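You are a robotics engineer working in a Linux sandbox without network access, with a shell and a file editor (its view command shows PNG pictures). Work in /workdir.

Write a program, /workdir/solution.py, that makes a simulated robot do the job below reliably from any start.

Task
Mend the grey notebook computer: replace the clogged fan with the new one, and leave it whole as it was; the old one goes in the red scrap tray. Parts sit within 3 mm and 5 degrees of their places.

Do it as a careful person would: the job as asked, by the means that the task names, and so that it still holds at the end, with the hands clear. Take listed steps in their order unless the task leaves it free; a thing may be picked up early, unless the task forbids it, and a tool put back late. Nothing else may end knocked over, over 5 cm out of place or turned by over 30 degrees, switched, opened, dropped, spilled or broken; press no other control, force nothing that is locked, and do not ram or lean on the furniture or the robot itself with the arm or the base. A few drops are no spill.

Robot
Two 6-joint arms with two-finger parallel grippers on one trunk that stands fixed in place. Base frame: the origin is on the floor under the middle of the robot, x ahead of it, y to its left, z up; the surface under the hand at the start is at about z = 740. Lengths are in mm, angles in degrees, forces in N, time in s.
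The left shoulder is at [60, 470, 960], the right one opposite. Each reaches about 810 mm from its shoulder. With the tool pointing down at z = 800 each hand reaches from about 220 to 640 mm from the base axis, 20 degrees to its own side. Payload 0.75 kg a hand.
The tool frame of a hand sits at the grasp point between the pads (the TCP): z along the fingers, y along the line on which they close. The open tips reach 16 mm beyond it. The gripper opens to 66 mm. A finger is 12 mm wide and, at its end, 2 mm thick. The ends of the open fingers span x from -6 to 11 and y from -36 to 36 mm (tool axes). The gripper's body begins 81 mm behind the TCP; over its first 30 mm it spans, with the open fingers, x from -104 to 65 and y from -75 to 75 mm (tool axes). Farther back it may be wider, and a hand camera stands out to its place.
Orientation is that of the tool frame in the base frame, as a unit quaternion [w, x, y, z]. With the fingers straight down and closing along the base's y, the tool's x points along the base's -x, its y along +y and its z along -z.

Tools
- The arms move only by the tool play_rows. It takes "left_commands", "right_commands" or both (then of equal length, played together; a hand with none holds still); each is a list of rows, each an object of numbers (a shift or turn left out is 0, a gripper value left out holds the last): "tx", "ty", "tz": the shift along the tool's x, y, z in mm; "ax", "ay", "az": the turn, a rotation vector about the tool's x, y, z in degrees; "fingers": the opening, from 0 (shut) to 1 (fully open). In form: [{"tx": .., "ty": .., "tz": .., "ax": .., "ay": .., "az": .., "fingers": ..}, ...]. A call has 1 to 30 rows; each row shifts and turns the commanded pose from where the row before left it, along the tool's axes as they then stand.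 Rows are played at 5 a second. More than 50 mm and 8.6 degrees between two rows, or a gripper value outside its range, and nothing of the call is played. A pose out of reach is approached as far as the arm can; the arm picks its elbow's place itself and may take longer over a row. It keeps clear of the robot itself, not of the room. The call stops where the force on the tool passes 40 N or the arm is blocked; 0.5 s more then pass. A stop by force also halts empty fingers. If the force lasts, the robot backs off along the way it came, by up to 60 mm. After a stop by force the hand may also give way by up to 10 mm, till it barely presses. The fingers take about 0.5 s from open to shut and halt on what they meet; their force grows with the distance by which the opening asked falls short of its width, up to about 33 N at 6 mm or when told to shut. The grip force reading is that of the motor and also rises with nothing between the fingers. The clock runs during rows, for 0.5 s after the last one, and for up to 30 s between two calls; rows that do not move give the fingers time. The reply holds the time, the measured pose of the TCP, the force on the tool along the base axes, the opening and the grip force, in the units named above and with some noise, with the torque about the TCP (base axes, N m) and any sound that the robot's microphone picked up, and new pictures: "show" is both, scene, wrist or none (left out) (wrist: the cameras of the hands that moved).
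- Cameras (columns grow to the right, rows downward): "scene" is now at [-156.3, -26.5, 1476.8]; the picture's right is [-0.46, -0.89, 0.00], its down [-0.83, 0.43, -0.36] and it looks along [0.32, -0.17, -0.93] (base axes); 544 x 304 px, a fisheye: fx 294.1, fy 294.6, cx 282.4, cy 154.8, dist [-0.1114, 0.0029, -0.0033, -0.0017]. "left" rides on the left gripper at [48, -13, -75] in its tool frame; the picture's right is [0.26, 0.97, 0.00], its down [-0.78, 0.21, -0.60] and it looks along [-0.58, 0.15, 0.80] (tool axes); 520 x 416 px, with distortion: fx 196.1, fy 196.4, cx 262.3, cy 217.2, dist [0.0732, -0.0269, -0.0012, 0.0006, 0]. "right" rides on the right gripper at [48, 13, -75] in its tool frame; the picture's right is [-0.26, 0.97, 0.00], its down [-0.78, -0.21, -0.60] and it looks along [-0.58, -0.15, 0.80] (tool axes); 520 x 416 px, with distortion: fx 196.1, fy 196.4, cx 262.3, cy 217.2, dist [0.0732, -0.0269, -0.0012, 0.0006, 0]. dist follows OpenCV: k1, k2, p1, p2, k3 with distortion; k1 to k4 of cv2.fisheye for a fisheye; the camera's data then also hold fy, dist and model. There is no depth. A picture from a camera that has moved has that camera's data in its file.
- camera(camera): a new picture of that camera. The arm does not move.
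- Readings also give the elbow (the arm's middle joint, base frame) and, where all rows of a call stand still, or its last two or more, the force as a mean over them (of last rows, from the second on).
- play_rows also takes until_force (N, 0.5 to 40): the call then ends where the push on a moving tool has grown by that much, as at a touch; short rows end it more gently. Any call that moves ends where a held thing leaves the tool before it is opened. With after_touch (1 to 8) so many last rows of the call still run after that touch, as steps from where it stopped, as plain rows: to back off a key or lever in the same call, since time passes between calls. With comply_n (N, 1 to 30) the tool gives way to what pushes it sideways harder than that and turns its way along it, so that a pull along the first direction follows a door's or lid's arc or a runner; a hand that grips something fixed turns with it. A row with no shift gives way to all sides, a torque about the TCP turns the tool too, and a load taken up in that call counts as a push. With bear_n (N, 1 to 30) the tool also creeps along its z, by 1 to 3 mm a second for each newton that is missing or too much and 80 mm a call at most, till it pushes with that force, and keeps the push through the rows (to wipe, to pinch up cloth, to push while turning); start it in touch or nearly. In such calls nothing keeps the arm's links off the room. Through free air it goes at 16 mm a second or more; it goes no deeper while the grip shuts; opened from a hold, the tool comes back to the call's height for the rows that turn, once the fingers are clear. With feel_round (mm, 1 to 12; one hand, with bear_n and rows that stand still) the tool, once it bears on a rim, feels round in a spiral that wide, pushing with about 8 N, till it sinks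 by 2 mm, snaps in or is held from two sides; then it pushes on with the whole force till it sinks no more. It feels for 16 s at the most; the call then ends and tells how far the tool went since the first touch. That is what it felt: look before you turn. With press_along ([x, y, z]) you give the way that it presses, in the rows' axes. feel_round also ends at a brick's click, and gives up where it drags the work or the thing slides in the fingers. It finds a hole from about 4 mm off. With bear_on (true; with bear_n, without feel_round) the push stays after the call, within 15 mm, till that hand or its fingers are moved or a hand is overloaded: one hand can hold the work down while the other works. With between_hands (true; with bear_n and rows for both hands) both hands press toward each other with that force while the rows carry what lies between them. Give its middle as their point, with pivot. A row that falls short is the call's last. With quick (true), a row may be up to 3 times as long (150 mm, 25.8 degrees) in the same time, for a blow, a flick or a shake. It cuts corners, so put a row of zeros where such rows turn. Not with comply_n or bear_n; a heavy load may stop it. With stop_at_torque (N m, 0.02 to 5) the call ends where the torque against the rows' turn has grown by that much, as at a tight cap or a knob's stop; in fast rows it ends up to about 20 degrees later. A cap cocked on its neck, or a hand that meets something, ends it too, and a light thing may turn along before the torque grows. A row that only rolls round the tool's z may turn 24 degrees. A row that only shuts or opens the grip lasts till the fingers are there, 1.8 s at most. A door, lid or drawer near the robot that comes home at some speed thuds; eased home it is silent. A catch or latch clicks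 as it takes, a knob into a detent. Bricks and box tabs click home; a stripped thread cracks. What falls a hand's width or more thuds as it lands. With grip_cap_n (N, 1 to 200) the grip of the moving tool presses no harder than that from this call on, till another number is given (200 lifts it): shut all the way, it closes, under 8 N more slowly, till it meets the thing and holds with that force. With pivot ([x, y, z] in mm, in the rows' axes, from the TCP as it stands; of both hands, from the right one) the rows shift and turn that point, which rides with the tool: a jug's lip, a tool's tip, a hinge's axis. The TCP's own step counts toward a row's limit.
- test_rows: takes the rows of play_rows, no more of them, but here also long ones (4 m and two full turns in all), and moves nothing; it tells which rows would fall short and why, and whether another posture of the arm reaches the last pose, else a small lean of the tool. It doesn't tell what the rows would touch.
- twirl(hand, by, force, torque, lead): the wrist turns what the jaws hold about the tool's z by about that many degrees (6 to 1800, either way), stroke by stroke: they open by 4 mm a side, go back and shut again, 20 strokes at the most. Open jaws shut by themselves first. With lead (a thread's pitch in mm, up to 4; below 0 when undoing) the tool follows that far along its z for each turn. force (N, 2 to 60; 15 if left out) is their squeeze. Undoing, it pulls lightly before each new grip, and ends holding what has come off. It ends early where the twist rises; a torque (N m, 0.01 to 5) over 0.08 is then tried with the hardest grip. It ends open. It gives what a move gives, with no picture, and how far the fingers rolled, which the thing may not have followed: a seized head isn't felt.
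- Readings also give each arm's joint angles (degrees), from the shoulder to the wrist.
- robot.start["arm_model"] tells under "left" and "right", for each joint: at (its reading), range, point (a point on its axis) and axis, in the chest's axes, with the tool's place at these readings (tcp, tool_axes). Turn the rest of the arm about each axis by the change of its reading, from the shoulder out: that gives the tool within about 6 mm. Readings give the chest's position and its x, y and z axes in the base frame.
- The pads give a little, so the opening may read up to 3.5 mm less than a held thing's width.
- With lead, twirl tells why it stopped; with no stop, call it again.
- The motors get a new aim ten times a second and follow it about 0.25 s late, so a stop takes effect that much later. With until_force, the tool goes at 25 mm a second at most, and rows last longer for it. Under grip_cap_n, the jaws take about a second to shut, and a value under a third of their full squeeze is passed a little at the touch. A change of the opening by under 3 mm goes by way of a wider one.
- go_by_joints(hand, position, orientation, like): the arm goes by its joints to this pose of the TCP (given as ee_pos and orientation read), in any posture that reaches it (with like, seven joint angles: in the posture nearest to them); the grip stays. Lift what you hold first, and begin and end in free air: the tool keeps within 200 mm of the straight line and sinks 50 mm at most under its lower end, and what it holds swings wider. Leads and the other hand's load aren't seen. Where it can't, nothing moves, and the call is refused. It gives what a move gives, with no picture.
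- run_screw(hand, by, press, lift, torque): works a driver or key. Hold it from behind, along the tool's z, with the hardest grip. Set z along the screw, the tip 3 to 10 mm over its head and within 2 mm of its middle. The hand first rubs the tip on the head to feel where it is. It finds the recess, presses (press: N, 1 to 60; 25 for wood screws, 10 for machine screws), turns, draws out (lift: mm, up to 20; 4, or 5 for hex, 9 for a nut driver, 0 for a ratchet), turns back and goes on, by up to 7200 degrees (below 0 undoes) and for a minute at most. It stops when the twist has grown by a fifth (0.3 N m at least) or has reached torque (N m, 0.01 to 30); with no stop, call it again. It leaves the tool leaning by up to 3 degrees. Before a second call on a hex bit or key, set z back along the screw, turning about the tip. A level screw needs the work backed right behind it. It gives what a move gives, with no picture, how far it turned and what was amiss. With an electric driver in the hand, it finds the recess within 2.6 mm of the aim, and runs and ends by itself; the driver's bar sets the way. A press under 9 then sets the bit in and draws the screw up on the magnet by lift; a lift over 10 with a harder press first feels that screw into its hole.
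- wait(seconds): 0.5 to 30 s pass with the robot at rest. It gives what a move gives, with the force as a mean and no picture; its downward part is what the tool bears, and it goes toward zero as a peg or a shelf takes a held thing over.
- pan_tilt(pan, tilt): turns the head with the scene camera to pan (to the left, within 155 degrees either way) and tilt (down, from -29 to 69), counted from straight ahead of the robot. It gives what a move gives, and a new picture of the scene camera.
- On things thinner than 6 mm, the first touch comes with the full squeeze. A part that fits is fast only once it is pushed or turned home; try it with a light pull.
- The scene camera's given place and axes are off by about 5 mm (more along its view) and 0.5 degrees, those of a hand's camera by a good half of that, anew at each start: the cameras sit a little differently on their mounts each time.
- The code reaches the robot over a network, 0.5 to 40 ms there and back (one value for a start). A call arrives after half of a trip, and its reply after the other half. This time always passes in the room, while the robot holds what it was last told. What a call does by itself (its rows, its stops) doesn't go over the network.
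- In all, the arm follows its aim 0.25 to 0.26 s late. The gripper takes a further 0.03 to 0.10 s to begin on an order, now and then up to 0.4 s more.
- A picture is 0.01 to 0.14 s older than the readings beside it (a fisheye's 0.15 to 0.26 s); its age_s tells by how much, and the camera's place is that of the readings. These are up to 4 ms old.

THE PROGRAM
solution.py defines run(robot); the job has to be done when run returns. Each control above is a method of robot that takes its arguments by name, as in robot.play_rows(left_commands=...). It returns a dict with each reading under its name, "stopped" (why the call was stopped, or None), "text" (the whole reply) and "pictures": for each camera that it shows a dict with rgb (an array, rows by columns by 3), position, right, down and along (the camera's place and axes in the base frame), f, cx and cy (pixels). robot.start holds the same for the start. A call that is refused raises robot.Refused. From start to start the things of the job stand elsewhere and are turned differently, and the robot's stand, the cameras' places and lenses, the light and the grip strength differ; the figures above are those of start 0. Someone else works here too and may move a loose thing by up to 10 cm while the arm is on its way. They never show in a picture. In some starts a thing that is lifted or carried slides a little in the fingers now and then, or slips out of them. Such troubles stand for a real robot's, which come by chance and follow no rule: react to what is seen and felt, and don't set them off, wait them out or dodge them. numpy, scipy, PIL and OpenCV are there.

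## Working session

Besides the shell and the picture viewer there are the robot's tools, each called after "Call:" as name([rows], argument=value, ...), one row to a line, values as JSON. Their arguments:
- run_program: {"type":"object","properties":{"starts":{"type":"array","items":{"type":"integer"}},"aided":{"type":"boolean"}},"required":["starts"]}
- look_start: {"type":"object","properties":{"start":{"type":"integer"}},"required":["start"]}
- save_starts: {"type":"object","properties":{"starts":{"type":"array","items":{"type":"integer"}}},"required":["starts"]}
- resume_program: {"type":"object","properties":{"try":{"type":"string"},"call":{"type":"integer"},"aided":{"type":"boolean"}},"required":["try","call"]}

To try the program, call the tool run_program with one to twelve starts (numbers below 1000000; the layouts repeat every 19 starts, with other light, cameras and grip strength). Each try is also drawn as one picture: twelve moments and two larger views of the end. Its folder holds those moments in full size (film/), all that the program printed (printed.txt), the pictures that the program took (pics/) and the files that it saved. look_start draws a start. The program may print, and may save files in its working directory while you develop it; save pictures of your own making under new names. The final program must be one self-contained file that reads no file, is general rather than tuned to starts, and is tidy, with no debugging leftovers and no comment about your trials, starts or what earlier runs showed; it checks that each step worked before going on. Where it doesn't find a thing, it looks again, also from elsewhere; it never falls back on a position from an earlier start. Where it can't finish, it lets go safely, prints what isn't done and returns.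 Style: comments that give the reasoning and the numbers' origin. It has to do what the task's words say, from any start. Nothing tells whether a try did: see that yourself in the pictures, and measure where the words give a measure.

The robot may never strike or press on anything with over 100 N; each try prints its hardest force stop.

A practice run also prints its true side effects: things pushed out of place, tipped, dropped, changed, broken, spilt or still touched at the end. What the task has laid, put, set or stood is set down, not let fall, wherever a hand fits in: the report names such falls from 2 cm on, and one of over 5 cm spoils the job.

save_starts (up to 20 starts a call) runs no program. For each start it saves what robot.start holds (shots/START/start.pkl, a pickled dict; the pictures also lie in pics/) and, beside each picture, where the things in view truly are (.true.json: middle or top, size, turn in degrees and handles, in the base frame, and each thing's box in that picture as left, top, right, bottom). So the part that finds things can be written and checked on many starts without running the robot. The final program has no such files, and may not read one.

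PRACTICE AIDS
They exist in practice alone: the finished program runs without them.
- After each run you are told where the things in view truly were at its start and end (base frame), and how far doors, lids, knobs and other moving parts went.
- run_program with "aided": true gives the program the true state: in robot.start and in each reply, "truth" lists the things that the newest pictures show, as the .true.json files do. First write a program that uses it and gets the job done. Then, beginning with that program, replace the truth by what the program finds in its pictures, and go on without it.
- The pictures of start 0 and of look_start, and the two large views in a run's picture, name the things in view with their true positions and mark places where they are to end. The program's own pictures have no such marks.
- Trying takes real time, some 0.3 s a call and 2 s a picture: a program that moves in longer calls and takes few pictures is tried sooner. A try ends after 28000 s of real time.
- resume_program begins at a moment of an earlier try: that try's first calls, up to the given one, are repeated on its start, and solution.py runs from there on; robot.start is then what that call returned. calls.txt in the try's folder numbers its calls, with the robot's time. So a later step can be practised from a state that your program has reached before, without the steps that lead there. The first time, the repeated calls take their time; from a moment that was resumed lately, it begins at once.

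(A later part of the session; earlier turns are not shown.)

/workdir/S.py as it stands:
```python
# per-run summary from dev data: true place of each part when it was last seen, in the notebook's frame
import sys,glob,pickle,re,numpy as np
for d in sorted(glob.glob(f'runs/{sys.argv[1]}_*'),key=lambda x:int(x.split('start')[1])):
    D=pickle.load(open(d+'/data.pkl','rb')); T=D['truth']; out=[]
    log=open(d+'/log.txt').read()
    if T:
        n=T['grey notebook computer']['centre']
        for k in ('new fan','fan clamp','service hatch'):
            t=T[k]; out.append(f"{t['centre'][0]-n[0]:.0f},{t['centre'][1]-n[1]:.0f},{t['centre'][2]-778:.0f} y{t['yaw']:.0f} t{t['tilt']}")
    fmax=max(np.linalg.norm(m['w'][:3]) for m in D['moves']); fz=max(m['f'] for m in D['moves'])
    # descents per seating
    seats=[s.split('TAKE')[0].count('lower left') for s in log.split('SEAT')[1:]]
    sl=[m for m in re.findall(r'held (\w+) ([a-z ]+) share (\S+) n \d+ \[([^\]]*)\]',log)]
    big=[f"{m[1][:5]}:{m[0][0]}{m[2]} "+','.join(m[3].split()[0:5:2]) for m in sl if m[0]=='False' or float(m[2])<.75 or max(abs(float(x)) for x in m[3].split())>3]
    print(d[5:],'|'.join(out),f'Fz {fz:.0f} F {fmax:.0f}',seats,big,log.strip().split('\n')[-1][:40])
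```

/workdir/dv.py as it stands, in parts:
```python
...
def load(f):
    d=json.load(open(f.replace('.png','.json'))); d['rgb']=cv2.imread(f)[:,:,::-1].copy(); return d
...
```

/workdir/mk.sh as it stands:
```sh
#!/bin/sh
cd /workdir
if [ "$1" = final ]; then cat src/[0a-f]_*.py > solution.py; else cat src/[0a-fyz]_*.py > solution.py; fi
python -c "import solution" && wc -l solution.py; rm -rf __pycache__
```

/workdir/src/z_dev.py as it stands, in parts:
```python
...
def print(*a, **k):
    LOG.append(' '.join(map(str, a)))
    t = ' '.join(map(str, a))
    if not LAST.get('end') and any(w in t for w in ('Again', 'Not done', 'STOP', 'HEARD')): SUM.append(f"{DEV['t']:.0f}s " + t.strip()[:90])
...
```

```bash
cd /workdir && sed -n 331,612p src/f_job.py; cat src/z_dev.py
```

```text
    def places(self, part):
        """Where a part can lie for a moment: on the bench, or on the battery beside the bay."""
        self.overview()
        # The open fingers reach 51 mm from the middle at the height of the notebook's edge.
        return [*BENCH[(self.room(part) > max(58, length(part.size) / 2)) & (BENCH[..., 0] >= 265)],
                *apply(self.notebook, grid([-60], np.arange(-125, 0, 5), [0]))]

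    def relay(self, part, taker, goal):
        """An arm, its grip and a place at which it can lay the part down for taker to bring to goal.
        Both arms reach only a narrow strip along y = 0, which the notebook may cover."""
        places = self.places(part)
        shoulders = SHOULDER[:2] * [[1, 1], [1, -1]]
        places.sort(key=lambda p: max(545, np.linalg.norm(p[:2] - shoulders, axis=1).max())
                    + abs(p[0] - 290) / 10 + abs(p[1]) / 20 + (p[2] - TABLE) / 4)
        spaced = []
        for place in places:
            if len(spaced) < 4 and all(length(place - other) > 20 for other in spaced):
                spaced.append(place)
        for awkward in (False, True):
            options = []
            for (rank, place), yaw in product(enumerate(spaced), (0, 30, -30, 60, -60, 90, -90)):
                pose = flat(*place, yaw_of(self.notebook) + yaw)
                onward = self.grips(taker, part, pose, goal)
                for arm in self.arms:
                    there = self.grips(arm, part, part.pose, pose, awkward) if onward else []
                    if there:
                        cost = there[0][0] + onward[0][0] + rank / 4 + abs(yaw) / 90
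                        options.append((cost, arm, pose, onward[0][1]))
            for _, arm, pose, onward in sorted(options, key=lambda option: option[0])[:8]:
                grip = self.choose_grip(arm, part, pose, awkward) if taker.allowed(pose @ onward) else None
                if grip is not None:
                    return arm, grip, pose
        return None

    # -------------------------------------------------------------- handling

    def other(self, arm):
        return self.right if arm is self.left else self.left

    def rest(self, arm):
        return shift(360, 470 * arm.sign, 960) @ DOWN

    def park(self, arm):
        if arm.part:
            self.carry(arm, flat(*self.rest(arm)[:3, 3], yaw_of(arm.part.pose)))
        elif apart(arm.pose, self.rest(arm)) > 30:
            arm.rise(TRAVEL)
            arm.steer(self.rest(arm), pace=40)

    def go_over(self, arm, pose, opening=66):
        """Bring an empty hand to a pose from above, with the other arm out of the way."""
        self.park(self.other(arm))
        if apart(arm.pose, pose) > 25 or abs(yaw_of(inv(arm.pose) @ pose)) > 15:
            arm.rise(TRAVEL)
            up = max(0, TRAVEL - apply(pose, TIP)[2])
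            arm.steer(arm.within_reach(shift(z=up) @ pose), pace=40, opening=opening)
        if length(arm.pose[:3, 3] - pose[:3, 3]) > 10 or abs(arm.width - opening) > 3:
            arm.steer(pose, opening=opening)

    def pinch(self, arm, part, grip, width, opening, depth=0.0):
        """Come down on the part, looking twice on the way, and shut the fingers on it where it is
        this wide. Returns how much higher than planned they are."""
        for height, radius in ((60, 40), (20, 12)):
            before = part.pose
            self.go_over(arm, shift(z=height) @ before @ grip, max(opening, 32))  # 32 mm to see between
            if not self.see(self.look(arm), part, radius):
                raise Trouble(f'the {part.name} is not where it was')
            if apart(before, part.pose) > radius or abs(yaw_of(inv(before) @ part.pose)) > 15:
                raise Trouble(f'the {part.name} has moved')
        pose = part.pose
        if tilt_of(pose) < 6:  # so little is the fit's own error, as is a height some mm under the ground
            pose = level(pose, np.clip(self.ground(pose[:3, 3]), pose[2, 3], pose[2, 3] + 4))
        part.bad_grips.append(grip)  # until it has held
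        arm.move(shift(z=12) @ pose @ grip, opening=opening, within=1.5)
        arm.latched = False
        arm.lower(pose @ grip, depth, stride=3.5)
        high = arm.pose[2, 3] - (pose @ grip)[2, 3]
        if high > 3:
            raise Trouble(f'the fingers met something over the {part.name}')
        arm.fingers(0)
        if abs(arm.width + 1 - width) > 3:  # the pads give by about 1 mm
            arm.fingers(opening)
            raise Trouble(f'the grip on the {part.name} failed')
        part.bad_grips = []
        return high

    def take(self, arm, part, grip):
        """Grip the part and lift it off its pins or out of its catches."""
        opening = part.narrow if self.cramped(part, part.pose @ grip) > 3 else part.opening
        high = self.pinch(arm, part, grip, part.width, opening)
        skew = (yaw_of(grip) + 45) % 90 - 45  # the pads have turned the part square to them
        arm.part, arm.held = part, inv(flat(0, 0, high, -skew) @ grip)
        if arm.overhang(arm.pose):  # draw it out from under the stand's edge
            arm.steer(shift(arm.overhang(arm.pose), 0, 4) @ arm.pose, pace=5)
        arm.rise(apply(arm.pose, TIP)[2] + part.lead + 6, pace=5)

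    def tug(self, part):
        """Draw a fan that no grip fits, as under the stand's edge, along the bench into the open
        by one of its ears. They are 11 mm wide and so thin that the fingers must touch the bench."""
        start = level(part.pose, TABLE)
        way = min((place - start[:3, 3] for place in self.places(part) if place[2] == TABLE), key=length)
        for arm, hold in product(self.arms, part.ears if part.pose[2, 3] < TABLE + 6 else ()):
            grip = part.grip(*hold, 0)
            if (all(arm.strain(pose) + self.cramped(part, pose, 24) < 2
                    for pose in (start @ grip, shift(*way) @ start @ grip)) and arm.allowed(start @ grip)):
                self.pinch(arm, part, shift(z=-part.tip_height) @ grip, 11, 24, depth=5)
                arm.relax()
                arm.steer(shift(*way + [0, 0, 3]) @ arm.pose, pace=6)
                arm.fingers(24)
                arm.rise(TABLE + 25, pace=8)
                part.pose = shift(*way) @ start
                raise Trouble(f'the {part.name} had to be drawn into the open')

    def carry(self, arm, goal, height=CARRY):
        """Carry the held part low over the bench until it is above goal."""
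        if arm.part.pose[2, 3] < CARRY - 4:
            arm.move(arm.within_reach(level(arm.part.pose, CARRY) @ inv(arm.held)))
        arm.steer(level(goal, height) @ inv(arm.held))

    def let_go(self, arm):
        part, arm.part = arm.part, None
        arm.relax()
        arm.fingers(part.opening)
        arm.rise(apply(arm.pose, TIP)[2] + part.size[2] + 12, pace=8)

    def set_down(self, arm, goal):
        """Feel the held part down onto a level place, let go, and see that it lies there."""
        part = arm.part
        if self.cramped(part, goal @ inv(arm.held)) > 6:  # 3 mm that a grip may start with, 3 of error
            raise Trouble(f'the hand has no room where the {part.name} is to go')
        arm.move(shift(z=12) @ goal @ inv(arm.held))
        arm.lower(goal @ inv(arm.held), depth=15)
        if part.pose[2, 3] > goal[2, 3] + 8:  # twice the arm's error, and less than any part is high
            raise Trouble(f'something lies where the {part.name} is to go')
        self.let_go(arm)
        if not self.see(self.look(arm), part, 20) or apart(part.pose, goal) > 20 or tilt_of(part.pose) > 8:
            raise Trouble(f'the {part.name} does not lie where it was put')

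    def lay(self, arm, goal):
        self.carry(arm, goal)
        self.see_held(arm, self.look(arm))
        self.set_down(arm, goal)

    def lay_aside(self, arm):
        """Free the hand at the nearest level place."""
        part, was = arm.part, arm.part.pose
        for place in sorted(self.places(part), key=lambda place: length(place[:2] - was[:2, 3]))[::4]:
            goal = flat(*place, yaw_of(was))
            pose = goal @ inv(arm.held)
            if arm.strain(pose) < 1 and self.cramped(part, shift(z=2) @ pose) == 0 and arm.allowed(pose):
                return self.lay(arm, goal)
        raise Trouble(f'there is no room for the {part.name}')

    def lay_in_tray(self, arm):
        self.carry(arm, self.tray_floor(), TABLE + 46)  # 18 mm over its rim
        view = self.look(arm)
        self.see_held(arm, view)
        view.free = view.cover(inv(arm.mount) @ arm.held, [arm.part.corners])
        if not self.see(view, self.tray, 130):
            self.tray.lost = True
            raise Trouble('the tray is not where it was')
        self.carry(arm, self.tray_floor(), TABLE + 46)
        self.set_down(arm, self.tray_floor())

    def tray_floor(self):
        return flat(*self.tray.pose[:2, 3], TABLE + 4, yaw_of(self.notebook))

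    def seat(self, arm):
        """Lower the held part into its place in the notebook, and press a catch home."""
        part = arm.part
        goal = self.notebook @ part.seat
        catch = part is not self.new_fan
        self.carry(arm, goal)
        self.see_held(arm, self.look(arm))
        # Pins and rim leave 1 mm of play all round, so further tries are spaced by about that.
        for x, y in ((0, 0), (0, 0), (1.2, 0), (-1.2, 0), (0, 1.2), (0, -1.2)):
            arm.move(shift(z=part.lead + 9) @ goal @ inv(arm.held))
            seen = self.see_held(arm, self.look(arm))
            end = shift(x, y) @ goal @ inv(arm.held)
            if not seen or self.cramped(part, end) > 2:
                raise Trouble(f'the {part.name} has slid too far in the fingers')
            arm.move(shift(z=part.lead + 5) @ end, within=0.7)
            arm.lower(end, depth=6, push=7, stride=1.5, guided=part.lead - 1)
            for _ in range(8):  # the catches take at 4 to 19 N
                if catch and not arm.latched and arm.force < 24 and part.pose[2, 3] < goal[2, 3] + 2.5:
                    arm.press(4)
            if arm.latched if catch else part.pose[2, 3] < goal[2, 3] + 2.5:
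                break
            arm.relax()
        else:
            raise Trouble(f'the {part.name} does not go into its place')
        self.let_go(arm)
        seen = self.see(self.look(arm), part, 12)
        miss = six_of(inv(goal) @ part.pose)
        if not seen or length(miss[:2]) > 2.5 or abs(miss[2]) > 3 or abs(miss[5]) > 4 or catch > arm.latched:
            raise Trouble(f'the {part.name} does not sit fast in its place')

    # -------------------------------------------------------------- the steps

    def fetch(self, part, arm, goal):
        """Have this arm take the part so that it can bring it to goal. Where it cannot, one of
        the arms first moves the part to a place where it can."""
        grip = self.choose_grip(arm, part, goal)
        if grip is None:
            relay = self.relay(part, arm, goal)
            if relay is None:
                self.tug(part)
                raise Trouble(f'no hand can take the {part.name} where it lies')
            helper, grip, place = relay
            self.take(helper, part, grip)
            self.lay(helper, place)
            grip = self.choose_grip(arm, part, goal)
        if grip is None:
            raise Trouble(f'the {part.name} still lies ill for the {arm.side} hand')
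        self.take(arm, part, grip)

    def take_off(self, part):
        place = self.parking(part)
        self.fetch(part, self.left, place)
        self.lay(self.left, place)

    def scrap(self, part):
        x, y, z = np.abs(six_of(inv(self.tray.pose) @ part.pose)[:3])
        if x < 35 and y < 45 and z < 20 and self.choose_grip(self.right, part, self.tray_floor()) is None:
            return  # it lies in the tray already, too near a wall for the fingers
        self.fetch(part, self.right, self.tray_floor())
        self.lay_in_tray(self.right)

    def put_in(self, part):
        self.fetch(part, self.left, self.notebook @ part.seat)
        self.seat(self.left)

    def recover(self):
        """After a trouble: empty the hands, and find again whatever is no longer where it was."""
        if self.notebook_lost:
            self.find_notebook()
        for arm in self.arms:
            if arm.part:
                self.lay_aside(arm)
        for thing in self.things:
            if thing.lost:
                self.find(thing)

    def attempt(self, action, *parts):
        for _ in range(TRIES):
            try:
                self.recover()
                action(*parts)
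                return True
            except (Trouble, self.robot.Refused) as trouble:
                print('Again:', trouble)
                for part in parts:
                    part.lost = True
        return False

    def withdraw(self):
        """Set down whatever is still held, right where the hand is, and take the hands away."""
        for arm in self.arms:
            if arm.part:
                arm.lower(arm.pose, depth=90)
                self.let_go(arm)
            self.park(arm)


def run(robot):
    job = Job(robot)
    steps = [('find the things', job.survey),
             ('take off the hatch', job.take_off, job.hatch),
             ('take off the fan clamp', job.take_off, job.clamp),
             ('put the clogged fan in the tray', job.scrap, job.old_fan),
             ('fit the new fan', job.put_in, job.new_fan),
             ('refit the fan clamp', job.put_in, job.clamp),
             ('refit the hatch', job.put_in, job.hatch)]
    while steps and job.attempt(*steps[0][1:]):
        del steps[0]
    for _ in range(3):
        try:
            job.withdraw()
            break
        except (Trouble, robot.Refused) as trouble:
            print('Again:', trouble)
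    print('Not done: ' + '; '.join(step[0] for step in steps) if steps else 'Done.')


# ---- development only
import pickle, time, functools
np.set_printoptions(precision=1, suppress=True, linewidth=200)
DEV = dict(pics=[], moves=[], truth={}, job=None, n=0, t=0)
def rel(name, pose, h):
    t = DEV['truth'].get(name)
    if t is None or pose is None: return ''
    c = apply(pose, [0, 0, h / 2]); j = DEV['job']; n = DEV['truth'].get('grey notebook computer')
    if n is None or j.notebook is None: return ''
    mine = apply(inv(j.notebook), c); true = np.array(t['centre']) - [n['centre'][0], n['centre'][1], 778]
    return f"[est-true {mine - true} yaw {(yaw_of(inv(j.notebook) @ pose) - 90 - t['yaw'] + 90) % 180 - 90:.1f} tilt {tilt_of(pose):.1f}/{t['tilt']} true(nb) {true}]"
class Spy:
    def __init__(s, robot): s.r = robot; s.start = robot.start; s.Refused = robot.Refused
    def __getattr__(s, name):
        def call(**k):
            r = getattr(s.r, name)(**k); DEV['n'] += 1; LAST['r'] = r; DEV['t'] = r.get('time', DEV['t'])
            if r.get('pictures'):
                for t in r.get('truth') or []:
                    if 'centre' in t: DEV['truth'][t['name']] = t
            if r.get('stopped'): print('   STOP', DEV['n'], r['stopped'])
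            if r.get('heard'): print('   HEARD', DEV['n'], r['heard'])
            if name == 'test_rows' and 'fall short' in r['text']: print('   test:', r['text'][:110])
            return r
        return call
def wrap(cls, name, after=None, before=None):
    f = getattr(cls, name)
    def g(self, *a, **k):
        if before: before(self, *a, **k)
        out = f(self, *a, **k)
        if after: after(self, out, *a, **k)
        return out
    setattr(cls, name, g)
LAST = {}; SUM = []
import builtins
LOG = []
def print(*a, **k):
    LOG.append(' '.join(map(str, a)))
    t = ' '.join(map(str, a))
    if not LAST.get('end') and any(w in t for w in ('Again', 'Not done', 'STOP', 'HEARD')): SUM.append(f"{DEV['t']:.0f}s " + t.strip()[:90])
_refine = refine
def say(*a): print(f"{DEV['n']:4d} {DEV['t']:5.0f}s", *a)
_Fit = Fit
_search = search
def search(*a, **k):
    f = _search(*a, **k); LAST['fit'] = f; return f
def refine(*a, **k):
    f = _refine(*a, **k); LAST['fit'] = f; return f
def fitstr(): f = LAST['fit']; return f"share {f.share:.2f} n {f.count}"
def a_look(j, v, arm, **k):
    DEV['pics'].append(dict(lens=v.lens, side=arm.side, q=arm.q, off=arm.offsets, mount=arm.mount, w=arm.width, nb=j.notebook, n=DEV['n'], sure=v.sure,
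        held=arm.held, part=arm.part.name if arm.part else None, things={t.name: t.pose for t in j.things}, truth=dict(DEV['truth'])))
    say(f" look#{len(DEV['pics'])-1}", arm.side, arm.pose[:3, 3], fitstr(), 'sure' if v.sure else 'UNSURE', np.array2string(arm.offsets, precision=2))
wrap(Job, 'look', a_look)
def a_best(j, out, *a, **k): LAST['fit'] = out[0]
wrap(Job, 'best_fit', a_best)
NM = {'scrap tray': 'red scrap tray'}
def a_see(j, ok, v, th, *a): say('  see', th.name, ok, fitstr(), rel(NM.get(th.name, th.name), th.pose, th.size[2])); DEV['pics'][-1]['seen'] = (th.name, th.pose, ok)
wrap(Job, 'see', a_see)
def a_held(j, o, arm, v): say('  held', o, arm.part.name, fitstr(), LAST['fit'].values, rel(arm.part.name, arm.part.pose, arm.part.size[2])); DEV['pics'][-1]['seen'] = (arm.part.name, arm.part.pose, True)
wrap(Job, 'see_held', a_held)
wrap(Job, 'sight', lambda j, o, v, th, *a: say('sight', o, th.name, fitstr(), rel(NM.get(th.name, th.name), th.pose, th.size[2])))
wrap(Job, 'fit_mount', lambda j, o, arm, p: say('mount', arm.side, fitstr(), LAST['fit'].values))
wrap(Job, 'survey', lambda j, o: say('survey', six_of(j.notebook), j.left.offsets, j.right.offsets, six_of(j.scene_error)))
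wrap(Job, 'take', before=lambda j, arm, part, grip: say('TAKE', arm.side, part.name, 'at', six_of(part.pose), 'grip yaw', round(yaw_of(grip @ inv(DOWN))), 'lean', round(180 - tilt_of(grip))))
wrap(Job, 'lay', before=lambda j, arm, goal: say('LAY', arm.side, arm.part.name, six_of(goal)))
wrap(Job, 'seat', before=lambda j, arm, *a: say('SEAT', arm.part.name))
wrap(Arm, 'fingers', lambda a, o, w: say('  fingers', a.side, w, '->', a.width))
def a_play(a, o, aims, *b, **k): DEV['moves'].append(dict(side=a.side, n=DEV['n'], goal=LAST.pop('goal', None), pose=a.pose, q=a.q, aim=a.aim, f=a.force, w=np.r_[LAST['r'][a.side + '_contact_force'], LAST['r'][a.side + '_ft_torque']], sag=a.sag.copy(), off=a.offsets))
wrap(Arm, 'play', a_play)
wrap(Arm, 'steer', before=lambda a, pose, *b, **k: LAST.update(goal=pose))
def b_lower(a, *b, **k): LAST['m'] = len(DEV['moves']) - 1
def a_lower(a, o, pose, *b, **k):
    M = DEV['moves'][LAST['m']:]
    say('  lower', a.side, o, 'end', a.pose[:3, 3] - pose[:3, 3], 'rot', six_of(a.pose @ inv(pose))[3:], '|', ' '.join('(%.1f %.1f %.1f %.0f)' % (*(m['pose'][:3, 3] - pose[:3, 3]), m['f']) for m in M[-22:]))
wrap(Arm, 'lower', a_lower, b_lower)
wrap(Arm, 'press', lambda a, o, f: say('   press', a.pose[:3, 3], DEV['moves'][-1]['w'][:3]))
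wrap(Arm, 'relax', lambda a, o: say('   relax', a.pose[:3, 3], DEV['moves'][-2]['w'][:3], DEV['moves'][-1]['w'][:3]))
wrap(Job, '__init__', lambda j, o, r: DEV.update(job=j))
_run = run
def run(robot):
    t = time.time()
    try: _run(Spy(robot))
    finally:
        LAST['end'] = True; builtins.print(' | '.join(SUM).replace('HEARD ', '')[:1500]); open('log.txt', 'w').write('\n'.join(LOG) + '\n')
        DEV.pop('job'); pickle.dump(DEV, open('data.pkl', 'wb'))
```

```bash
cd /workdir && python S.py 025 | cut -c1-400; ls runs | tail -20; python mkres.py 022_start8 279 5; ./mk.sh
```

```text
025_start6 43,-75,-20 y-91 t0|27,-75,-9 y-90 t0|35,-75,4 y-90 t0 Fz 13 F 16 [1, 1, 1] [] Done.
018_start42
018_start43
019_start25
020_start25
021_start25
022_start0
022_start1
022_start10
022_start11
022_start2
022_start3
022_start4
022_start5
022_start6
022_start7
022_start8
022_start9
023_start6
024_start6
025_start6
1465 solution.py
```

Call:
resume_program(try="022_start8", call=279, aided=true)

```text
start 8: the program ran to its end; ended at 677 s after 121 calls; force stops 0; side effects: none; picture: runs/026_start8/film.png
truly, at the start (base frame, mm): new fan middle [456.0, -211.0, 745.0], turned -45.0 degrees; service hatch middle [375.0, 0.0, 782.0], turned -90.0 degrees; red scrap tray top [410.0, -350.0, 744.0], turned -90.0 degrees; grey notebook computer middle [340.0, 75.0, 764.0], turned -90.0 degrees; red scrap tray middle [410.0, -350.0, 754.0], turned -90.0 degrees; leaflet middle [611.0, 110.0, 873.0], turned -86.0 degrees
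truly, at the end (base frame, mm): service hatch middle [375.0, 0.0, 782.0], turned -90.0 degrees; clogged fan middle [412.0, -350.0, 749.0], turned -89.0 degrees; red scrap tray top [410.0, -350.0, 744.0], turned -90.0 degrees; red scrap tray middle [410.0, -350.0, 754.0], turned -90.0 degrees; blue test mainboard middle [430.0, -830.0, 765.0], turned -90.0 degrees; grey notebook computer middle [340.0, 75.0, 764.0], turned -90.0 degrees
536s Again: the fan clamp is not where it was | 586s 59 snap | 615s STOP 80 stopped in row 2 (left hand): the held thing left the tool; the commanded pose is  | 616s Again: the service hatch slipped from the fingers | 663s 115 snap
```

```bash
cd /workdir && python S.py 026 | cut -c1-400; grep -v '^ *[0-9]* *[0-9]*s  look\|press\|relax' runs/026_start8/log.txt | cut -c1-220 | head -70
```

```text
026_start8 36,-79,-20 y-91 t0|27,-75,-9 y-90 t0|35,-75,4 y-90 t0 Fz 10 F 13 [1, 0, 1] [] Done.
   5   502s survey [340.8  73.1 778.    0.    0.   -0.3] [-0.3 -0.   0.2  1.6 -1.3  3.7] [-0.4  0.3 -0.5 -0.5  1.5  2.2] [2.1 2.2 3.9 0.1 0.3 0. ]
  17   502s TAKE left fan clamp at [348.9 280.  738.6   3.2  -3.4  81.5] grip yaw 90 lean 20
  21   534s   see fan clamp True share 1.00 n 62 [est-true [ 0.6  0.3 -1.3] yaw 0.1 tilt 1.8/0 true(nb) [  6. 205. -33.]]
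  23   536s   see fan clamp False share 0.10 n 59 [est-true [-63.4 -45.7  -1.3] yaw -2.9 tilt 1.8/0 true(nb) [ 70. 251. -33.]]
Again: the fan clamp is not where it was
  28   549s   see fan clamp True share 0.97 n 62 [est-true [ 0.4  1.2 -1.4] yaw 0.3 tilt 0.9/0 true(nb) [ 70. 251. -33.]]
  30   549s TAKE left fan clamp at [412.4 325.1 738.6   0.7  -0.8  84.1] grip yaw -90 lean 0
  34   558s   see fan clamp True share 1.00 n 62 [est-true [-0.2  1.  -1.6] yaw -0.2 tilt 1.1/0 true(nb) [ 70. 251. -33.]]
  36   559s   see fan clamp True share 1.00 n 62 [est-true [-0.3  1.2 -1.5] yaw -0.3 tilt 1.5/0 true(nb) [ 70. 251. -33.]]
  40   564s   lower left None end [ 0.2 -0.3  0.7] rot [ 0.3  0.3 -0. ] | (0.2 -0.3 12.2 3) (0.4 0.5 9.4 2) (-1.6 0.7 4.4 2) (0.2 -0.3 0.7 2)
  41   565s   fingers left 0 -> 9.3
  42   567s SEAT fan clamp
  45   573s   held True fan clamp share 0.91 n 34 [ 1.5 -0.3 -0.9  0.2 -0.7  0.1] [est-true [-0.5 -0.   0.4] yaw -0.2 tilt 1.0/1 true(nb) [ 24. -74.  20.]]
  47   574s   held True fan clamp share 0.91 n 34 [-0.  -0.1 -0.1  0.1 -0.2  0.2] [est-true [-0.4 -0.7  0.5] yaw -0.6 tilt 0.4/1 true(nb) [ 27. -74.   6.]]
   HEARD 59 snap
  59   586s   lower left None end [-0.4 -0.5  1.3] rot [ 0.2  0.6 -0. ] | (-0.7 -0.7 8.0 -0) (-0.8 0.2 5.5 2) (-0.7 0.2 5.4 0) (-0.2 -0.3 3.2 1) (-0.1 -0.4 2.6 2) (-0.1 -0.4 2.5 3) (0.0 -0.5 2.4 3) (-0.4 -0.5 1.3 7)
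  60   587s   fingers left 32 -> 32.4
  62   589s   see fan clamp True share 1.00 n 62 [est-true [ 0.3 -0.7 -0.9] yaw -0.1 tilt 1.4/0 true(nb) [ 27. -75.  -9.]]
  64   589s TAKE left service hatch at [349.8 420.1 741.4   1.2   0.1   0.1] grip yaw 90 lean 0
  69   602s   see service hatch True share 0.99 n 150 [est-true [ 0.7 -0.5  0.7] yaw -0.1 tilt 1.0/0 true(nb) [ 10. 349. -32.]]
  71   604s   see service hatch True share 0.98 n 129 [est-true [ 0.1 -0.1  0.9] yaw -0.0 tilt 0.8/0 true(nb) [ 10. 349. -32.]]
  76   610s   lower left None end [-1.1 -0.3 -0.7] rot [-0.   0.3 -0.1] | (-1.2 -0.2 11.9 3) (-0.5 -0.0 8.9 3) (0.1 -0.4 4.9 2) (-0.1 0.8 1.1 3) (-1.1 -0.3 -0.7 3)
  77   611s   fingers left 0 -> 11.1
  78   613s SEAT service hatch
   STOP 80 stopped in row 2 (left hand): the held thing left the tool; the commanded pose is now the measured one
Again: the service hatch slipped from the fingers
  85   623s   see service hatch True share 0.99 n 164 [est-true [-0.3 -0.6  1.5] yaw -0.5 tilt 1.0/0 true(nb) [  5. 348. -32.]]
  87   623s TAKE left service hatch at [347.  420.5 741.   -0.5   0.9  -0.8] grip yaw 90 lean 0
  91   632s   see service hatch True share 0.98 n 149 [est-true [ 0.9 -0.5  0.6] yaw -0.3 tilt 1.0/0 true(nb) [  5. 348. -32.]]
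  93   635s   see service hatch True share 0.98 n 129 [est-true [ 0.6 -0.4  1. ] yaw -0.2 tilt 0.7/0 true(nb) [  5. 348. -32.]]
  98   641s   lower left None end [-2.3  0.3 -1.4] rot [-0.1  0.6  0.3] | (-0.6 -0.4 11.6 3) (0.4 0.3 8.2 3) (-0.6 0.4 4.0 2) (-1.1 -0.7 1.6 2) (-2.3 0.3 -1.4 4)
  99   643s   fingers left 0 -> 11.5
 100   644s SEAT service hatch
 103   650s   held True service hatch share 0.98 n 91 [ 2.4  0.1 -0.6  0.1 -0.5  0.1] [est-true [-0.1 -0.5  0.2] yaw 0.0 tilt 1.4/1 true(nb) [ 34. -73.  17.]]
 105   652s   held True service hatch share 1.00 n 91 [ 0. -0. -0.  0. -0. -0.] [est-true [ 0.3 -1.  -0.2] yaw 0.4 tilt 0.3/1 true(nb) [ 36. -76.  18.]]
   HEARD 115 snap
 115   663s   lower left None end [ 0.5 -0.9  0.1] rot [-0.3 -0.3  0. ] | (0.5 0.9 3.9 0) (0.9 0.5 3.5 3) (-0.0 -0.4 1.8 3) (-0.0 -0.5 1.4 2) (0.1 -1.1 0.7 4) (0.5 -0.9 0.1 10)
 116   664s   fingers left 34 -> 33.6
 118   666s   see service hatch True share 0.98 n 134 [est-true [ 0.2 -1.   0.1] yaw -0.0 tilt 1.2/0 true(nb) [ 35. -75.   4.]]
Done.
```

View /workdir/runs/026_start8/film.png

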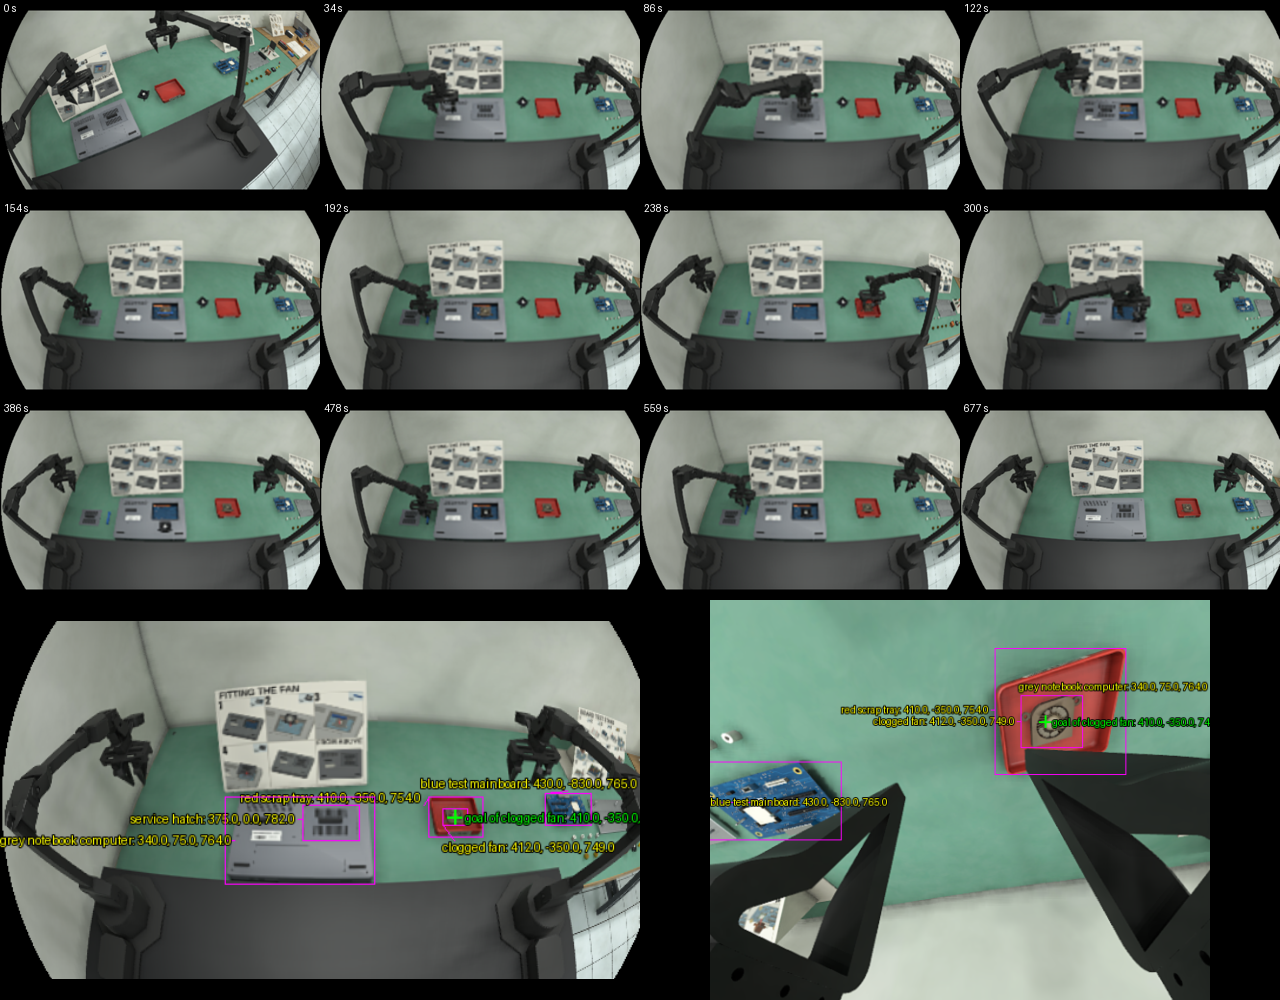

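```bash
cd /workdir && cat S.py; python - <<'E'
import pickle,numpy as np
for run in ('022_start8','026_start8'):
    D=pickle.load(open(f'runs/{run}/data.pkl','rb'))
    last=None
    for i,p in enumerate(D['pics']):
        t=p['truth'].get('new fan')
        if t and t!=last:
            print(run,i,p['n'],{k:v for k,v in t.items() if k in('centre','yaw','tilt','size','top')}); last=t
E
grep -n 'new fan\|Again\|TAKE\|SEAT' runs/022_start8/log.txt | cut -c1-220 | head -80
```

```text
# per-run summary from dev data: true place of each part when it was last seen, in the notebook's frame
import sys,glob,pickle,re,numpy as np
for d in sorted(glob.glob(f'runs/{sys.argv[1]}_*'),key=lambda x:int(x.split('start')[1])):
    D=pickle.load(open(d+'/data.pkl','rb')); T=D['truth']; out=[]
    log=open(d+'/log.txt').read()
    if T:
        n=T['grey notebook computer']['centre']
        for k in ('new fan','fan clamp','service hatch'):
            t=T[k]; out.append(f"{t['centre'][0]-n[0]:.0f},{t['centre'][1]-n[1]:.0f},{t['centre'][2]-778:.0f} y{t['yaw']:.0f} t{t['tilt']}")
    fmax=max(np.linalg.norm(m['w'][:3]) for m in D['moves']); fz=max(m['f'] for m in D['moves'])
    # descents per seating
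    seats=[s.split('TAKE')[0].count('lower left') for s in log.split('SEAT')[1:]]
    sl=[m for m in re.findall(r'held (\w+) ([a-z ]+) share (\S+) n \d+ \[([^\]]*)\]',log)]
    big=[f"{m[1][:5]}:{m[0][0]}{m[2]} "+','.join(m[3].split()[0:5:2]) for m in sl if m[0]=='False' or float(m[2])<.75 or max(abs(float(x)) for x in m[3].split())>3]
    print(d[5:],'|'.join(out),f'Fz {fz:.0f} F {fmax:.0f}',seats,big,log.strip().split('\n')[-1][:40])
022_start8 0 7 {'centre': [456.0, -211.0, 745.0], 'size': [78.0, 54.0, 11.0], 'yaw': -45.0, 'tilt': 0}
022_start8 22 155 {'centre': [340.0, -73.0, 783.0], 'size': [78.0, 54.0, 11.0], 'yaw': -75.0, 'tilt': 0}
022_start8 26 176 {'centre': [279.0, 2.0, 805.0], 'size': [78.0, 54.0, 11.0], 'yaw': -90.0, 'tilt': 1}
022_start8 27 187 {'centre': [280.0, -1.0, 783.0], 'size': [78.0, 54.0, 11.0], 'yaw': -90.0, 'tilt': 0}
022_start8 30 207 {'centre': [282.0, 1.0, 783.0], 'size': [78.0, 54.0, 11.0], 'yaw': -90.0, 'tilt': 0}
022_start8 33 222 {'centre': [383.0, 2.0, 801.0], 'size': [78.0, 54.0, 11.0], 'yaw': -90.0, 'tilt': 0}
022_start8 34 224 {'centre': [382.0, -2.0, 785.0], 'size': [78.0, 54.0, 11.0], 'yaw': -90.0, 'tilt': 1}
022_start8 35 249 {'centre': [383.0, 0.0, 758.0], 'size': [78.0, 54.0, 11.0], 'yaw': -90.0, 'tilt': 0}
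026_start8 0 21 {'centre': [376.0, -4.0, 758.0], 'size': [78.0, 54.0, 11.0], 'yaw': -91.0, 'tilt': 0}
7:  14    44s sight True new fan share 0.79 n 156 [est-true [1.7 0.5 0.2] yaw 0.6 tilt 0.4/0 true(nb) [ 116. -286.  -33.]]
10:  16    44s TAKE left service hatch at [375.5  -2.  775.    0.    0.   -0.3] grip yaw 90 lean 0
20:Again: the service hatch slipped from the fingers
25:  37   111s TAKE left service hatch at [373.   91.1 783.2   5.4   1.5   0.1] grip yaw 90 lean 0
41:  65   160s TAKE left fan clamp at [367.5  -2.  764.    0.    0.   -0.3] grip yaw -90 lean 0
58:  99   208s TAKE right clogged fan at [383.5  -2.1 753.    0.    0.   -0.3] grip yaw 0 lean 0
74: 135   254s TAKE right new fan at [ 457.2 -212.9  739.7    0.4    0.    45.3] grip yaw 0 lean 0
76: 138   272s   see new fan True share 0.97 n 114 [est-true [ 0.2 -1.   1.3] yaw 0.4 tilt 1.5/0 true(nb) [ 116. -286.  -33.]]
78: 140   273s   see new fan True share 0.97 n 114 [est-true [ 0.5 -1.   1.1] yaw 0.3 tilt 1.5/0 true(nb) [ 116. -286.  -33.]]
81: 147   283s LAY right new fan [280.5  -1.6 778.    0.    0.   -0.3]
82:Again: the new fan slipped from the fingers
84: 155   301s   see new fan False share 0.00 n 0 [est-true [-38.1  46.2  11.5] yaw -9.2 tilt 0.0/0 true(nb) [   0. -148.    5.]]
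86: 157   304s   see new fan True share 0.94 n 104 [est-true [-0.3  0.3  3.5] yaw 0.4 tilt 1.3/0 true(nb) [   0. -148.    5.]]
87: 162   310s TAKE right new fan at [340.  -74.5 781.    0.7  -1.1  15.2] grip yaw 0 lean 0
89: 164   332s   see new fan True share 0.96 n 114 [est-true [ 1.1 -0.1  0.7] yaw 0.6 tilt 1.0/0 true(nb) [   0. -148.    5.]]
91: 166   334s   see new fan True share 0.93 n 114 [est-true [ 1.2 -0.2  0.8] yaw 0.5 tilt 1.6/0 true(nb) [   0. -148.    5.]]
94: 174   349s LAY right new fan [280.5  -1.6 778.    0.    0.   -0.3]
96: 176   352s   held True new fan share 0.93 n 112 [-1.8  0.1 -0.3 -0.5  1.1  0.3] [est-true [-0.3  0.1  1.2] yaw -0.2 tilt 0.8/1 true(nb) [-61. -73.  27.]]
101: 187   370s   see new fan True share 0.93 n 114 [est-true [0.2 0.7 1.4] yaw 0.1 tilt 1.2/0 true(nb) [-60. -76.   5.]]
102: 191   386s TAKE left new fan at [280.5  -1.9 778.9   0.2   1.2  -0.1] grip yaw 0 lean 0
104: 193   391s   see new fan True share 0.95 n 114 [est-true [0.2 0.5 1.2] yaw 0.2 tilt 0.9/0 true(nb) [-60. -76.   5.]]
106: 195   393s   see new fan True share 0.96 n 114 [est-true [0.3 0.5 1.2] yaw 0.2 tilt 1.6/0 true(nb) [-60. -76.   5.]]
109: 202   409s SEAT new fan
110:Again: the new fan slipped from the fingers
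112: 207   414s   see new fan True share 0.95 n 114 [est-true [-0.2  0.3  1.4] yaw 0.6 tilt 0.6/0 true(nb) [-58. -74.   5.]]
113: 209   414s TAKE left new fan at [282.2  -0.3 778.9   0.    0.6   0.3] grip yaw 0 lean 0
115: 211   416s   see new fan True share 0.95 n 114 [est-true [-0.1  0.4  1.1] yaw 0.5 tilt 1.3/0 true(nb) [-58. -74.   5.]]
117: 213   418s   see new fan True share 0.96 n 114 [est-true [-0.1  0.5  1.2] yaw 0.5 tilt 1.5/0 true(nb) [-58. -74.   5.]]
120: 220   433s SEAT new fan
122: 222   435s   held True new fan share 0.90 n 113 [-0.7  0.   0.3  0.6  0.6  0.1] [est-true [0.4 0.1 0.3] yaw 0.2 tilt 1.2/0 true(nb) [ 43. -73.  23.]]
124: 224   438s   held True new fan share 0.94 n 113 [ 0.1  0.  -0.2 -0.1  0.2 -0. ] [est-true [0.5 0.  0.7] yaw -0.2 tilt 0.4/1 true(nb) [ 42. -77.   7.]]
130: 249   463s   see new fan True share 0.93 n 114 [est-true [ 0.4 -0.3  0.8] yaw -0.3 tilt 1.5/0 true(nb) [ 43. -75. -20.]]
131: 251   463s TAKE left fan clamp at [350.4 305.5 738.6  -0.7  -2.4  89.6] grip yaw -90 lean 0
138: 264   480s SEAT fan clamp
139:Again: the fan clamp slipped from the fingers
144: 275   492s TAKE left fan clamp at [347.6 269.3 783.8   4.1  -6.   81.6] grip yaw -90 lean 0
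147:Again: the fan clamp is not where it was
150:Again: no hand can take the fan clamp where it lies
153:Again: no hand can take the fan clamp where it lies
156:Again: no hand can take the fan clamp where it lies
159:Again: no hand can take the fan clamp where it lies
162:Again: no hand can take the fan clamp where it lies
165:Again: no hand can take the fan clamp where it lies
```

```bash
cd /workdir && python - <<'E'
import pickle,numpy as np
for run,lo in (('022_start8',33),('026_start8',0)):
    D=pickle.load(open(f'runs/{run}/data.pkl','rb'))
    for i,p in enumerate(D['pics']):
        if i<lo: continue
        t=p['truth'].get('new fan'); c=p['truth'].get('fan clamp')
        print(run,i,p['n'],p['side'],t and (t['centre'],t['yaw']), c and c['centre'])
E
sed -n 120,150p runs/022_start8/log.txt | cut -c1-330; cat t10.py; sed -n 245,300p runs/022_start8/calls.txt | cut -c1-150
```

```text
022_start8 33 222 left ([383.0, 2.0, 801.0], -90.0) [348.0, 306.0, 745.0]
022_start8 34 224 left ([382.0, -2.0, 785.0], -90.0) [348.0, 306.0, 745.0]
022_start8 35 249 left ([383.0, 0.0, 758.0], -90.0) [348.0, 306.0, 745.0]
022_start8 36 255 left ([383.0, 0.0, 758.0], -90.0) [348.0, 306.0, 745.0]
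022_start8 37 257 left ([383.0, 0.0, 758.0], -90.0) [348.0, 306.0, 745.0]
022_start8 38 271 left ([383.0, 0.0, 758.0], -90.0) [347.0, 280.0, 745.0]
022_start8 39 273 left ([383.0, 0.0, 758.0], -90.0) [347.0, 280.0, 745.0]
022_start8 40 277 left ([383.0, 0.0, 758.0], -90.0) [347.0, 280.0, 745.0]
022_start8 41 279 left ([383.0, 0.0, 758.0], -90.0) [347.0, 280.0, 745.0]
022_start8 42 301 left ([383.0, 0.0, 758.0], -90.0) [347.0, 280.0, 745.0]
022_start8 43 323 left ([383.0, 0.0, 758.0], -90.0) [347.0, 280.0, 745.0]
022_start8 44 345 left ([383.0, 0.0, 758.0], -90.0) [347.0, 280.0, 745.0]
022_start8 45 367 left ([383.0, 0.0, 758.0], -90.0) [347.0, 280.0, 745.0]
022_start8 46 389 left ([383.0, 0.0, 758.0], -90.0) [347.0, 280.0, 745.0]
026_start8 0 21 left ([376.0, -4.0, 758.0], -91.0) [346.0, 280.0, 745.0]
026_start8 1 23 left ([376.0, -4.0, 758.0], -91.0) [410.0, 326.0, 745.0]
026_start8 2 28 left ([376.0, -4.0, 758.0], -91.0) [410.0, 326.0, 745.0]
026_start8 3 34 left ([376.0, -4.0, 758.0], -91.0) [410.0, 326.0, 745.0]
026_start8 4 36 left ([376.0, -4.0, 758.0], -91.0) [410.0, 326.0, 745.0]
026_start8 5 45 left ([376.0, -4.0, 758.0], -91.0) [364.0, 1.0, 798.0]
026_start8 6 47 left ([376.0, -4.0, 758.0], -91.0) [367.0, 1.0, 784.0]
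026_start8 7 62 left ([376.0, -4.0, 758.0], -91.0) [367.0, 0.0, 769.0]
026_start8 8 69 left ([376.0, -4.0, 758.0], -91.0) [367.0, 0.0, 769.0]
026_start8 9 71 left ([376.0, -4.0, 758.0], -91.0) [367.0, 0.0, 769.0]
026_start8 10 85 left ([376.0, -4.0, 758.0], -91.0) [367.0, 0.0, 769.0]
026_start8 11 91 left ([376.0, -4.0, 758.0], -91.0) [367.0, 0.0, 769.0]
026_start8 12 93 left ([376.0, -4.0, 758.0], -91.0) [367.0, 0.0, 769.0]
026_start8 13 103 left ([376.0, -4.0, 758.0], -91.0) [367.0, 0.0, 769.0]
026_start8 14 105 left ([376.0, -4.0, 758.0], -91.0) [367.0, 0.0, 769.0]
026_start8 15 118 left ([376.0, -4.0, 758.0], -91.0) [367.0, 0.0, 769.0]
 220   433s SEAT new fan
 222   435s  look#33 left [387.2  -0.1 812.9] share 0.96 n 110 sure [-0.3  -0.09  0.18  1.68 -1.07  3.9 ]
 222   435s   held True new fan share 0.90 n 113 [-0.7  0.   0.3  0.6  0.6  0.1] [est-true [0.4 0.1 0.3] yaw 0.2 tilt 1.2/0 true(nb) [ 43. -73.  23.]]
 224   438s  look#34 left [386.2  -4.2 797.2] share 0.97 n 94 sure [-0.33 -0.03  0.04  1.7  -0.98  3.86]
 224   438s   held True new fan share 0.94 n 113 [ 0.1  0.  -0.2 -0.1  0.2 -0. ] [est-true [0.5 0.  0.7] yaw -0.2 tilt 0.4/1 true(nb) [ 42. -77.   7.]]
 245   459s    press [387.6  -2.6 770.2] [-2.5  5.3 12.7]
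 245   459s   lower left None end [ 1.  -0.3  0.2] rot [ 0.   0.4 -0.2] | (-0.2 -0.4 20.8 0) (2.1 -1.4 22.3 -3) (-0.3 0.3 21.2 -3) (-0.1 -0.5 18.3 0) (-0.6 0.4 18.3 -2) (0.1 0.2 14.9 1) (0.1 0.3 13.1 0) (0.1 0.3 13.0 2) (0.2 0.4 11.2 1) (0.1 0.5 9.7 2) (0.3 0.4 8.8 1) (0.2 0.4 6.3 2) (0.6 0.4 5.3 1) (0.2 0.6 3.7 1) (0.8 -0.3 3.5
 246   460s    relax [387.4  -2.6 770.2] [-2.5  5.3 12.7] [ 5.1 -7.3  3.9]
 247   461s   fingers left 66 -> 65.9
 249   463s  look#35 left [385.8  -0.7 793.8] share 0.99 n 98 sure [-0.32 -0.01  0.01  1.67 -0.95  3.88]
 249   463s   see new fan True share 0.93 n 114 [est-true [ 0.4 -0.3  0.8] yaw -0.3 tilt 1.5/0 true(nb) [ 43. -75. -20.]]
 251   463s TAKE left fan clamp at [350.4 305.5 738.6  -0.7  -2.4  89.6] grip yaw -90 lean 0
 255   470s  look#36 left [354.2 306.  818.5] share 0.89 n 37 UNSURE [-0.32 -0.01  0.01  1.67 -0.95  3.88]
 255   470s   see fan clamp True share 1.00 n 62 [est-true [-0.4  1.3 -1.8] yaw 0.2 tilt 2.2/0 true(nb) [  8. 231. -33.]]
 257   472s  look#37 left [352.1 305.3 776.7] share 0.00 n 5 UNSURE [-0.32 -0.01  0.01  1.67 -0.95  3.88]
 257   472s   see fan clamp True share 0.98 n 62 [est-true [-0.2  1.6 -1.9] yaw -0.0 tilt 2.5/0 true(nb) [  8. 231. -33.]]
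 262   477s   lower left None end [0.1 0.4 0.6] rot [0.1 0.1 0.2] | (-0.4 -0.5 11.4 2) (1.2 0.6 7.9 1) (-0.1 -0.3 4.1 1) (0.1 0.4 0.6 2)
 263   479s   fingers left 0 -> 8.8
 264   480s SEAT fan clamp
Again: the fan clamp slipped from the fingers
 271   490s  look#38 left [352.3 236.6 869.1] share 0.94 n 171 sure [-0.45 -0.22  0.32  1.98 -1.34  3.7 ]
 271   490s   see fan clamp False share 0.37 n 62 [est-true [  2.9 -41.2  49. ] yaw -13.1 tilt 0.0/0 true(nb) [  7. 205. -33.]]
 273   492s  look#39 left [350.9 239.  948.7] share 1.00 n 273 sure [-0.53 -0.25  0.28  1.85 -1.17  3.62]
 273   492s   see fan clamp True share 0.73 n 62 [est-true [-1.2 -9.3 43.7] yaw 0.0 tilt 6.7/0 true(nb) [  7. 205. -33.]]
 275   492s TAKE left fan clamp at [347.6 269.3 783.8   4.1  -6.   81.6] grip yaw -90 lean 0
 277   495s  look#40 left [353.4 264.2 862.9] share 0.98 n 99 sure [-0.39 -0.    0.15  1.76 -1.33  3.69]
 277   495s   see fan clamp False share 0.39 n 62 [est-true [-1.2 -9.3 43.7] yaw 0.0 tilt 6.7/0 true(nb) [  7. 205. -33.]]
Again: the fan clamp is not where it was
 279   497s  look#41 left [349.  269.8 829.9] share 0.88 n 68 sure [-0.29 -0.    0.15  1.63 -1.35  3.71]
 279   497s   see fan clamp True share 1.00 n 62 [est-true [ 0.1  1.5 -1.4] yaw -0.3 tilt 4.3/0 true(nb) [  7. 205. -33.]]
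Again: no hand can take the fan clamp where it lies
from dv2 import *
import sys
exec(open('src/d_things.py').read())
SH={'service hatch':hatch_shape(),'fan clamp':clamp_shape(),'clogged fan':Fan('',True).shape,'new fan':Fan('',False).shape,'scrap tray':Shape().box(-60, 60, -70, 70, 28, -1, plane=RED, every=8, drop=28)}
NB=notebook_shape()
def show(run,i,s=1.2,crop=None):
    P=pics(run)[i]; v=View(P['lens']); sg=1 if P['side']=='left' else -1
    v.pose=tool_pose(sg,P['q']+P['off'])@P['mount']; v.free=v.cover(inv(P['mount']),finger_solids(P['w']),2)
    free=v.cover(inv(v.pose),[apply(p,grid((-.5,.5),(-.5,.5),(0,1))*SZ[k]) for k,p in P['things'].items() if p is not None])
    items=[(NB,inv(v.pose)@P['nb'],free)]
    if 'seen' in P: items.append((SH[P['seen'][0]],inv(v.pose)@P['seen'][1]))
    c=None
    if crop: c=(v.pixels(apply(inv(v.pose)@P['seen'][1],[0,0,5.])),crop)
    return draw(v,items,s,txt=f"{run} #{i} n{P['n']}",crop=c)
SZ={'service hatch':(106,134,13),'fan clamp':(12,78,10),'clogged fan':(54,78,11),'new fan':(54,78,11),'scrap tray':(120,140,28)}
if __name__=='__main__':
    a=sys.argv[1:]; s=float(a[0]); crop=int(a[1]); ims=[]
    for x in a[2:]:
        if '_' in x: run=x
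        else: ims.append(show(run,int(x),s,crop or None))
    tile(ims,3 if len(ims)!=4 else 2,'pics/v.png')
245 458.9 s play_rows
246 459.9 s play_rows
247 461.4 s play_rows
248 463.1 s play_rows
249 463.1 s camera
250 463.7 s test_rows
251 463.8 s test_rows
252 465.1 s play_rows
253 468.3 s play_rows
254 469.7 s play_rows
255 469.7 s camera
256 471.7 s play_rows
257 471.7 s camera
258 473.3 s play_rows
259 474.3 s play_rows
260 475.2 s play_rows
261 476.1 s play_rows
262 477.1 s play_rows
263 478.6 s play_rows
264 480.4 s play_rows
265 481.7 s play_rows
266 484.9 s play_rows
267 486.1 s play_rows
268 486.8 s go_by_joints
269 487.9 s play_rows
270 489.7 s play_rows
271 489.7 s camera
272 492.0 s play_rows
273 492.0 s camera
274 493.4 s test_rows
275 493.4 s test_rows
276 495.1 s play_rows
277 495.1 s camera
278 497.3 s play_rows
279 497.3 s camera
280 505.3 s play_rows
281 507.7 s play_rows
282 507.7 s camera
283 518.4 s test_rows
284 518.6 s test_rows
285 518.8 s test_rows
286 519.0 s test_rows
287 519.2 s test_rows
288 519.4 s test_rows
289 519.6 s test_rows
290 519.8 s test_rows
291 539.7 s test_rows
292 540.1 s test_rows
293 540.5 s test_rows
294 541.0 s test_rows
295 541.4 s test_rows
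296 541.8 s test_rows
297 542.0 s test_rows
298 542.3 s test_rows
299 545.2 s play_rows
300 546.2 s play_rows
```

```bash
cd /workdir && ls runs/026_start8 runs/026_start8/film runs/022_start8/film; ls runs/026_start8/pics | head -20; ls runs/026_start8/pics | wc -l; sed -n '200,300p' runs/026_start8/calls.txt | awk 'NR%6==0' | cut -c1-100; sed -n '200,280p' runs/022_start8/calls.txt | awk 'NR%6==0' | cut -c1-100
```

```text
runs/022_start8/film:
00_0s.png
01_44s.png
02_91s.png
03_146s.png
04_182s.png
05_252s.png
06_304s.png
07_409s.png
08_505s.png
09_633s.png
10_680s.png
11_744s.png

runs/026_start8:
calls.txt
data.pkl
film
film.png
log.txt
pics
printed.txt
solution.py

runs/026_start8/film:
00_0s.png
01_34s.png
02_86s.png
03_122s.png
04_154s.png
05_192s.png
06_238s.png
07_300s.png
08_386s.png
09_478s.png
10_559s.png
11_677s.png
316_left.json
316_left.png
321_scene.json
321_scene.png
322_scene.json
322_scene.png
338_left.json
338_left.png
340_left.json
340_left.png
345_left.json
345_left.png
351_left.json
351_left.png
354_left.json
354_left.png
363_left.json
363_left.png
365_left.json
365_left.png
38
205 412.4 s go_by_joints
211 416.1 s camera
217 428.2 s play_rows
223 437.4 s play_rows
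229 443.5 s play_rows
235 449.5 s play_rows
241 455.0 s play_rows
247 461.2 s play_rows
253 468.1 s play_rows
259 474.1 s play_rows
265 481.5 s play_rows
271 489.5 s camera
277 494.9 s camera
283 502.1 s play_rows
289 510.2 s test_rows
295 523.7 s test_rows
205 412.7 s go_by_joints
211 416.3 s camera
217 428.5 s play_rows
223 437.6 s play_rows
229 443.7 s play_rows
235 449.7 s play_rows
241 455.2 s play_rows
247 461.4 s play_rows
253 468.3 s play_rows
259 474.3 s play_rows
265 481.7 s play_rows
271 489.7 s camera
277 495.1 s camera
```

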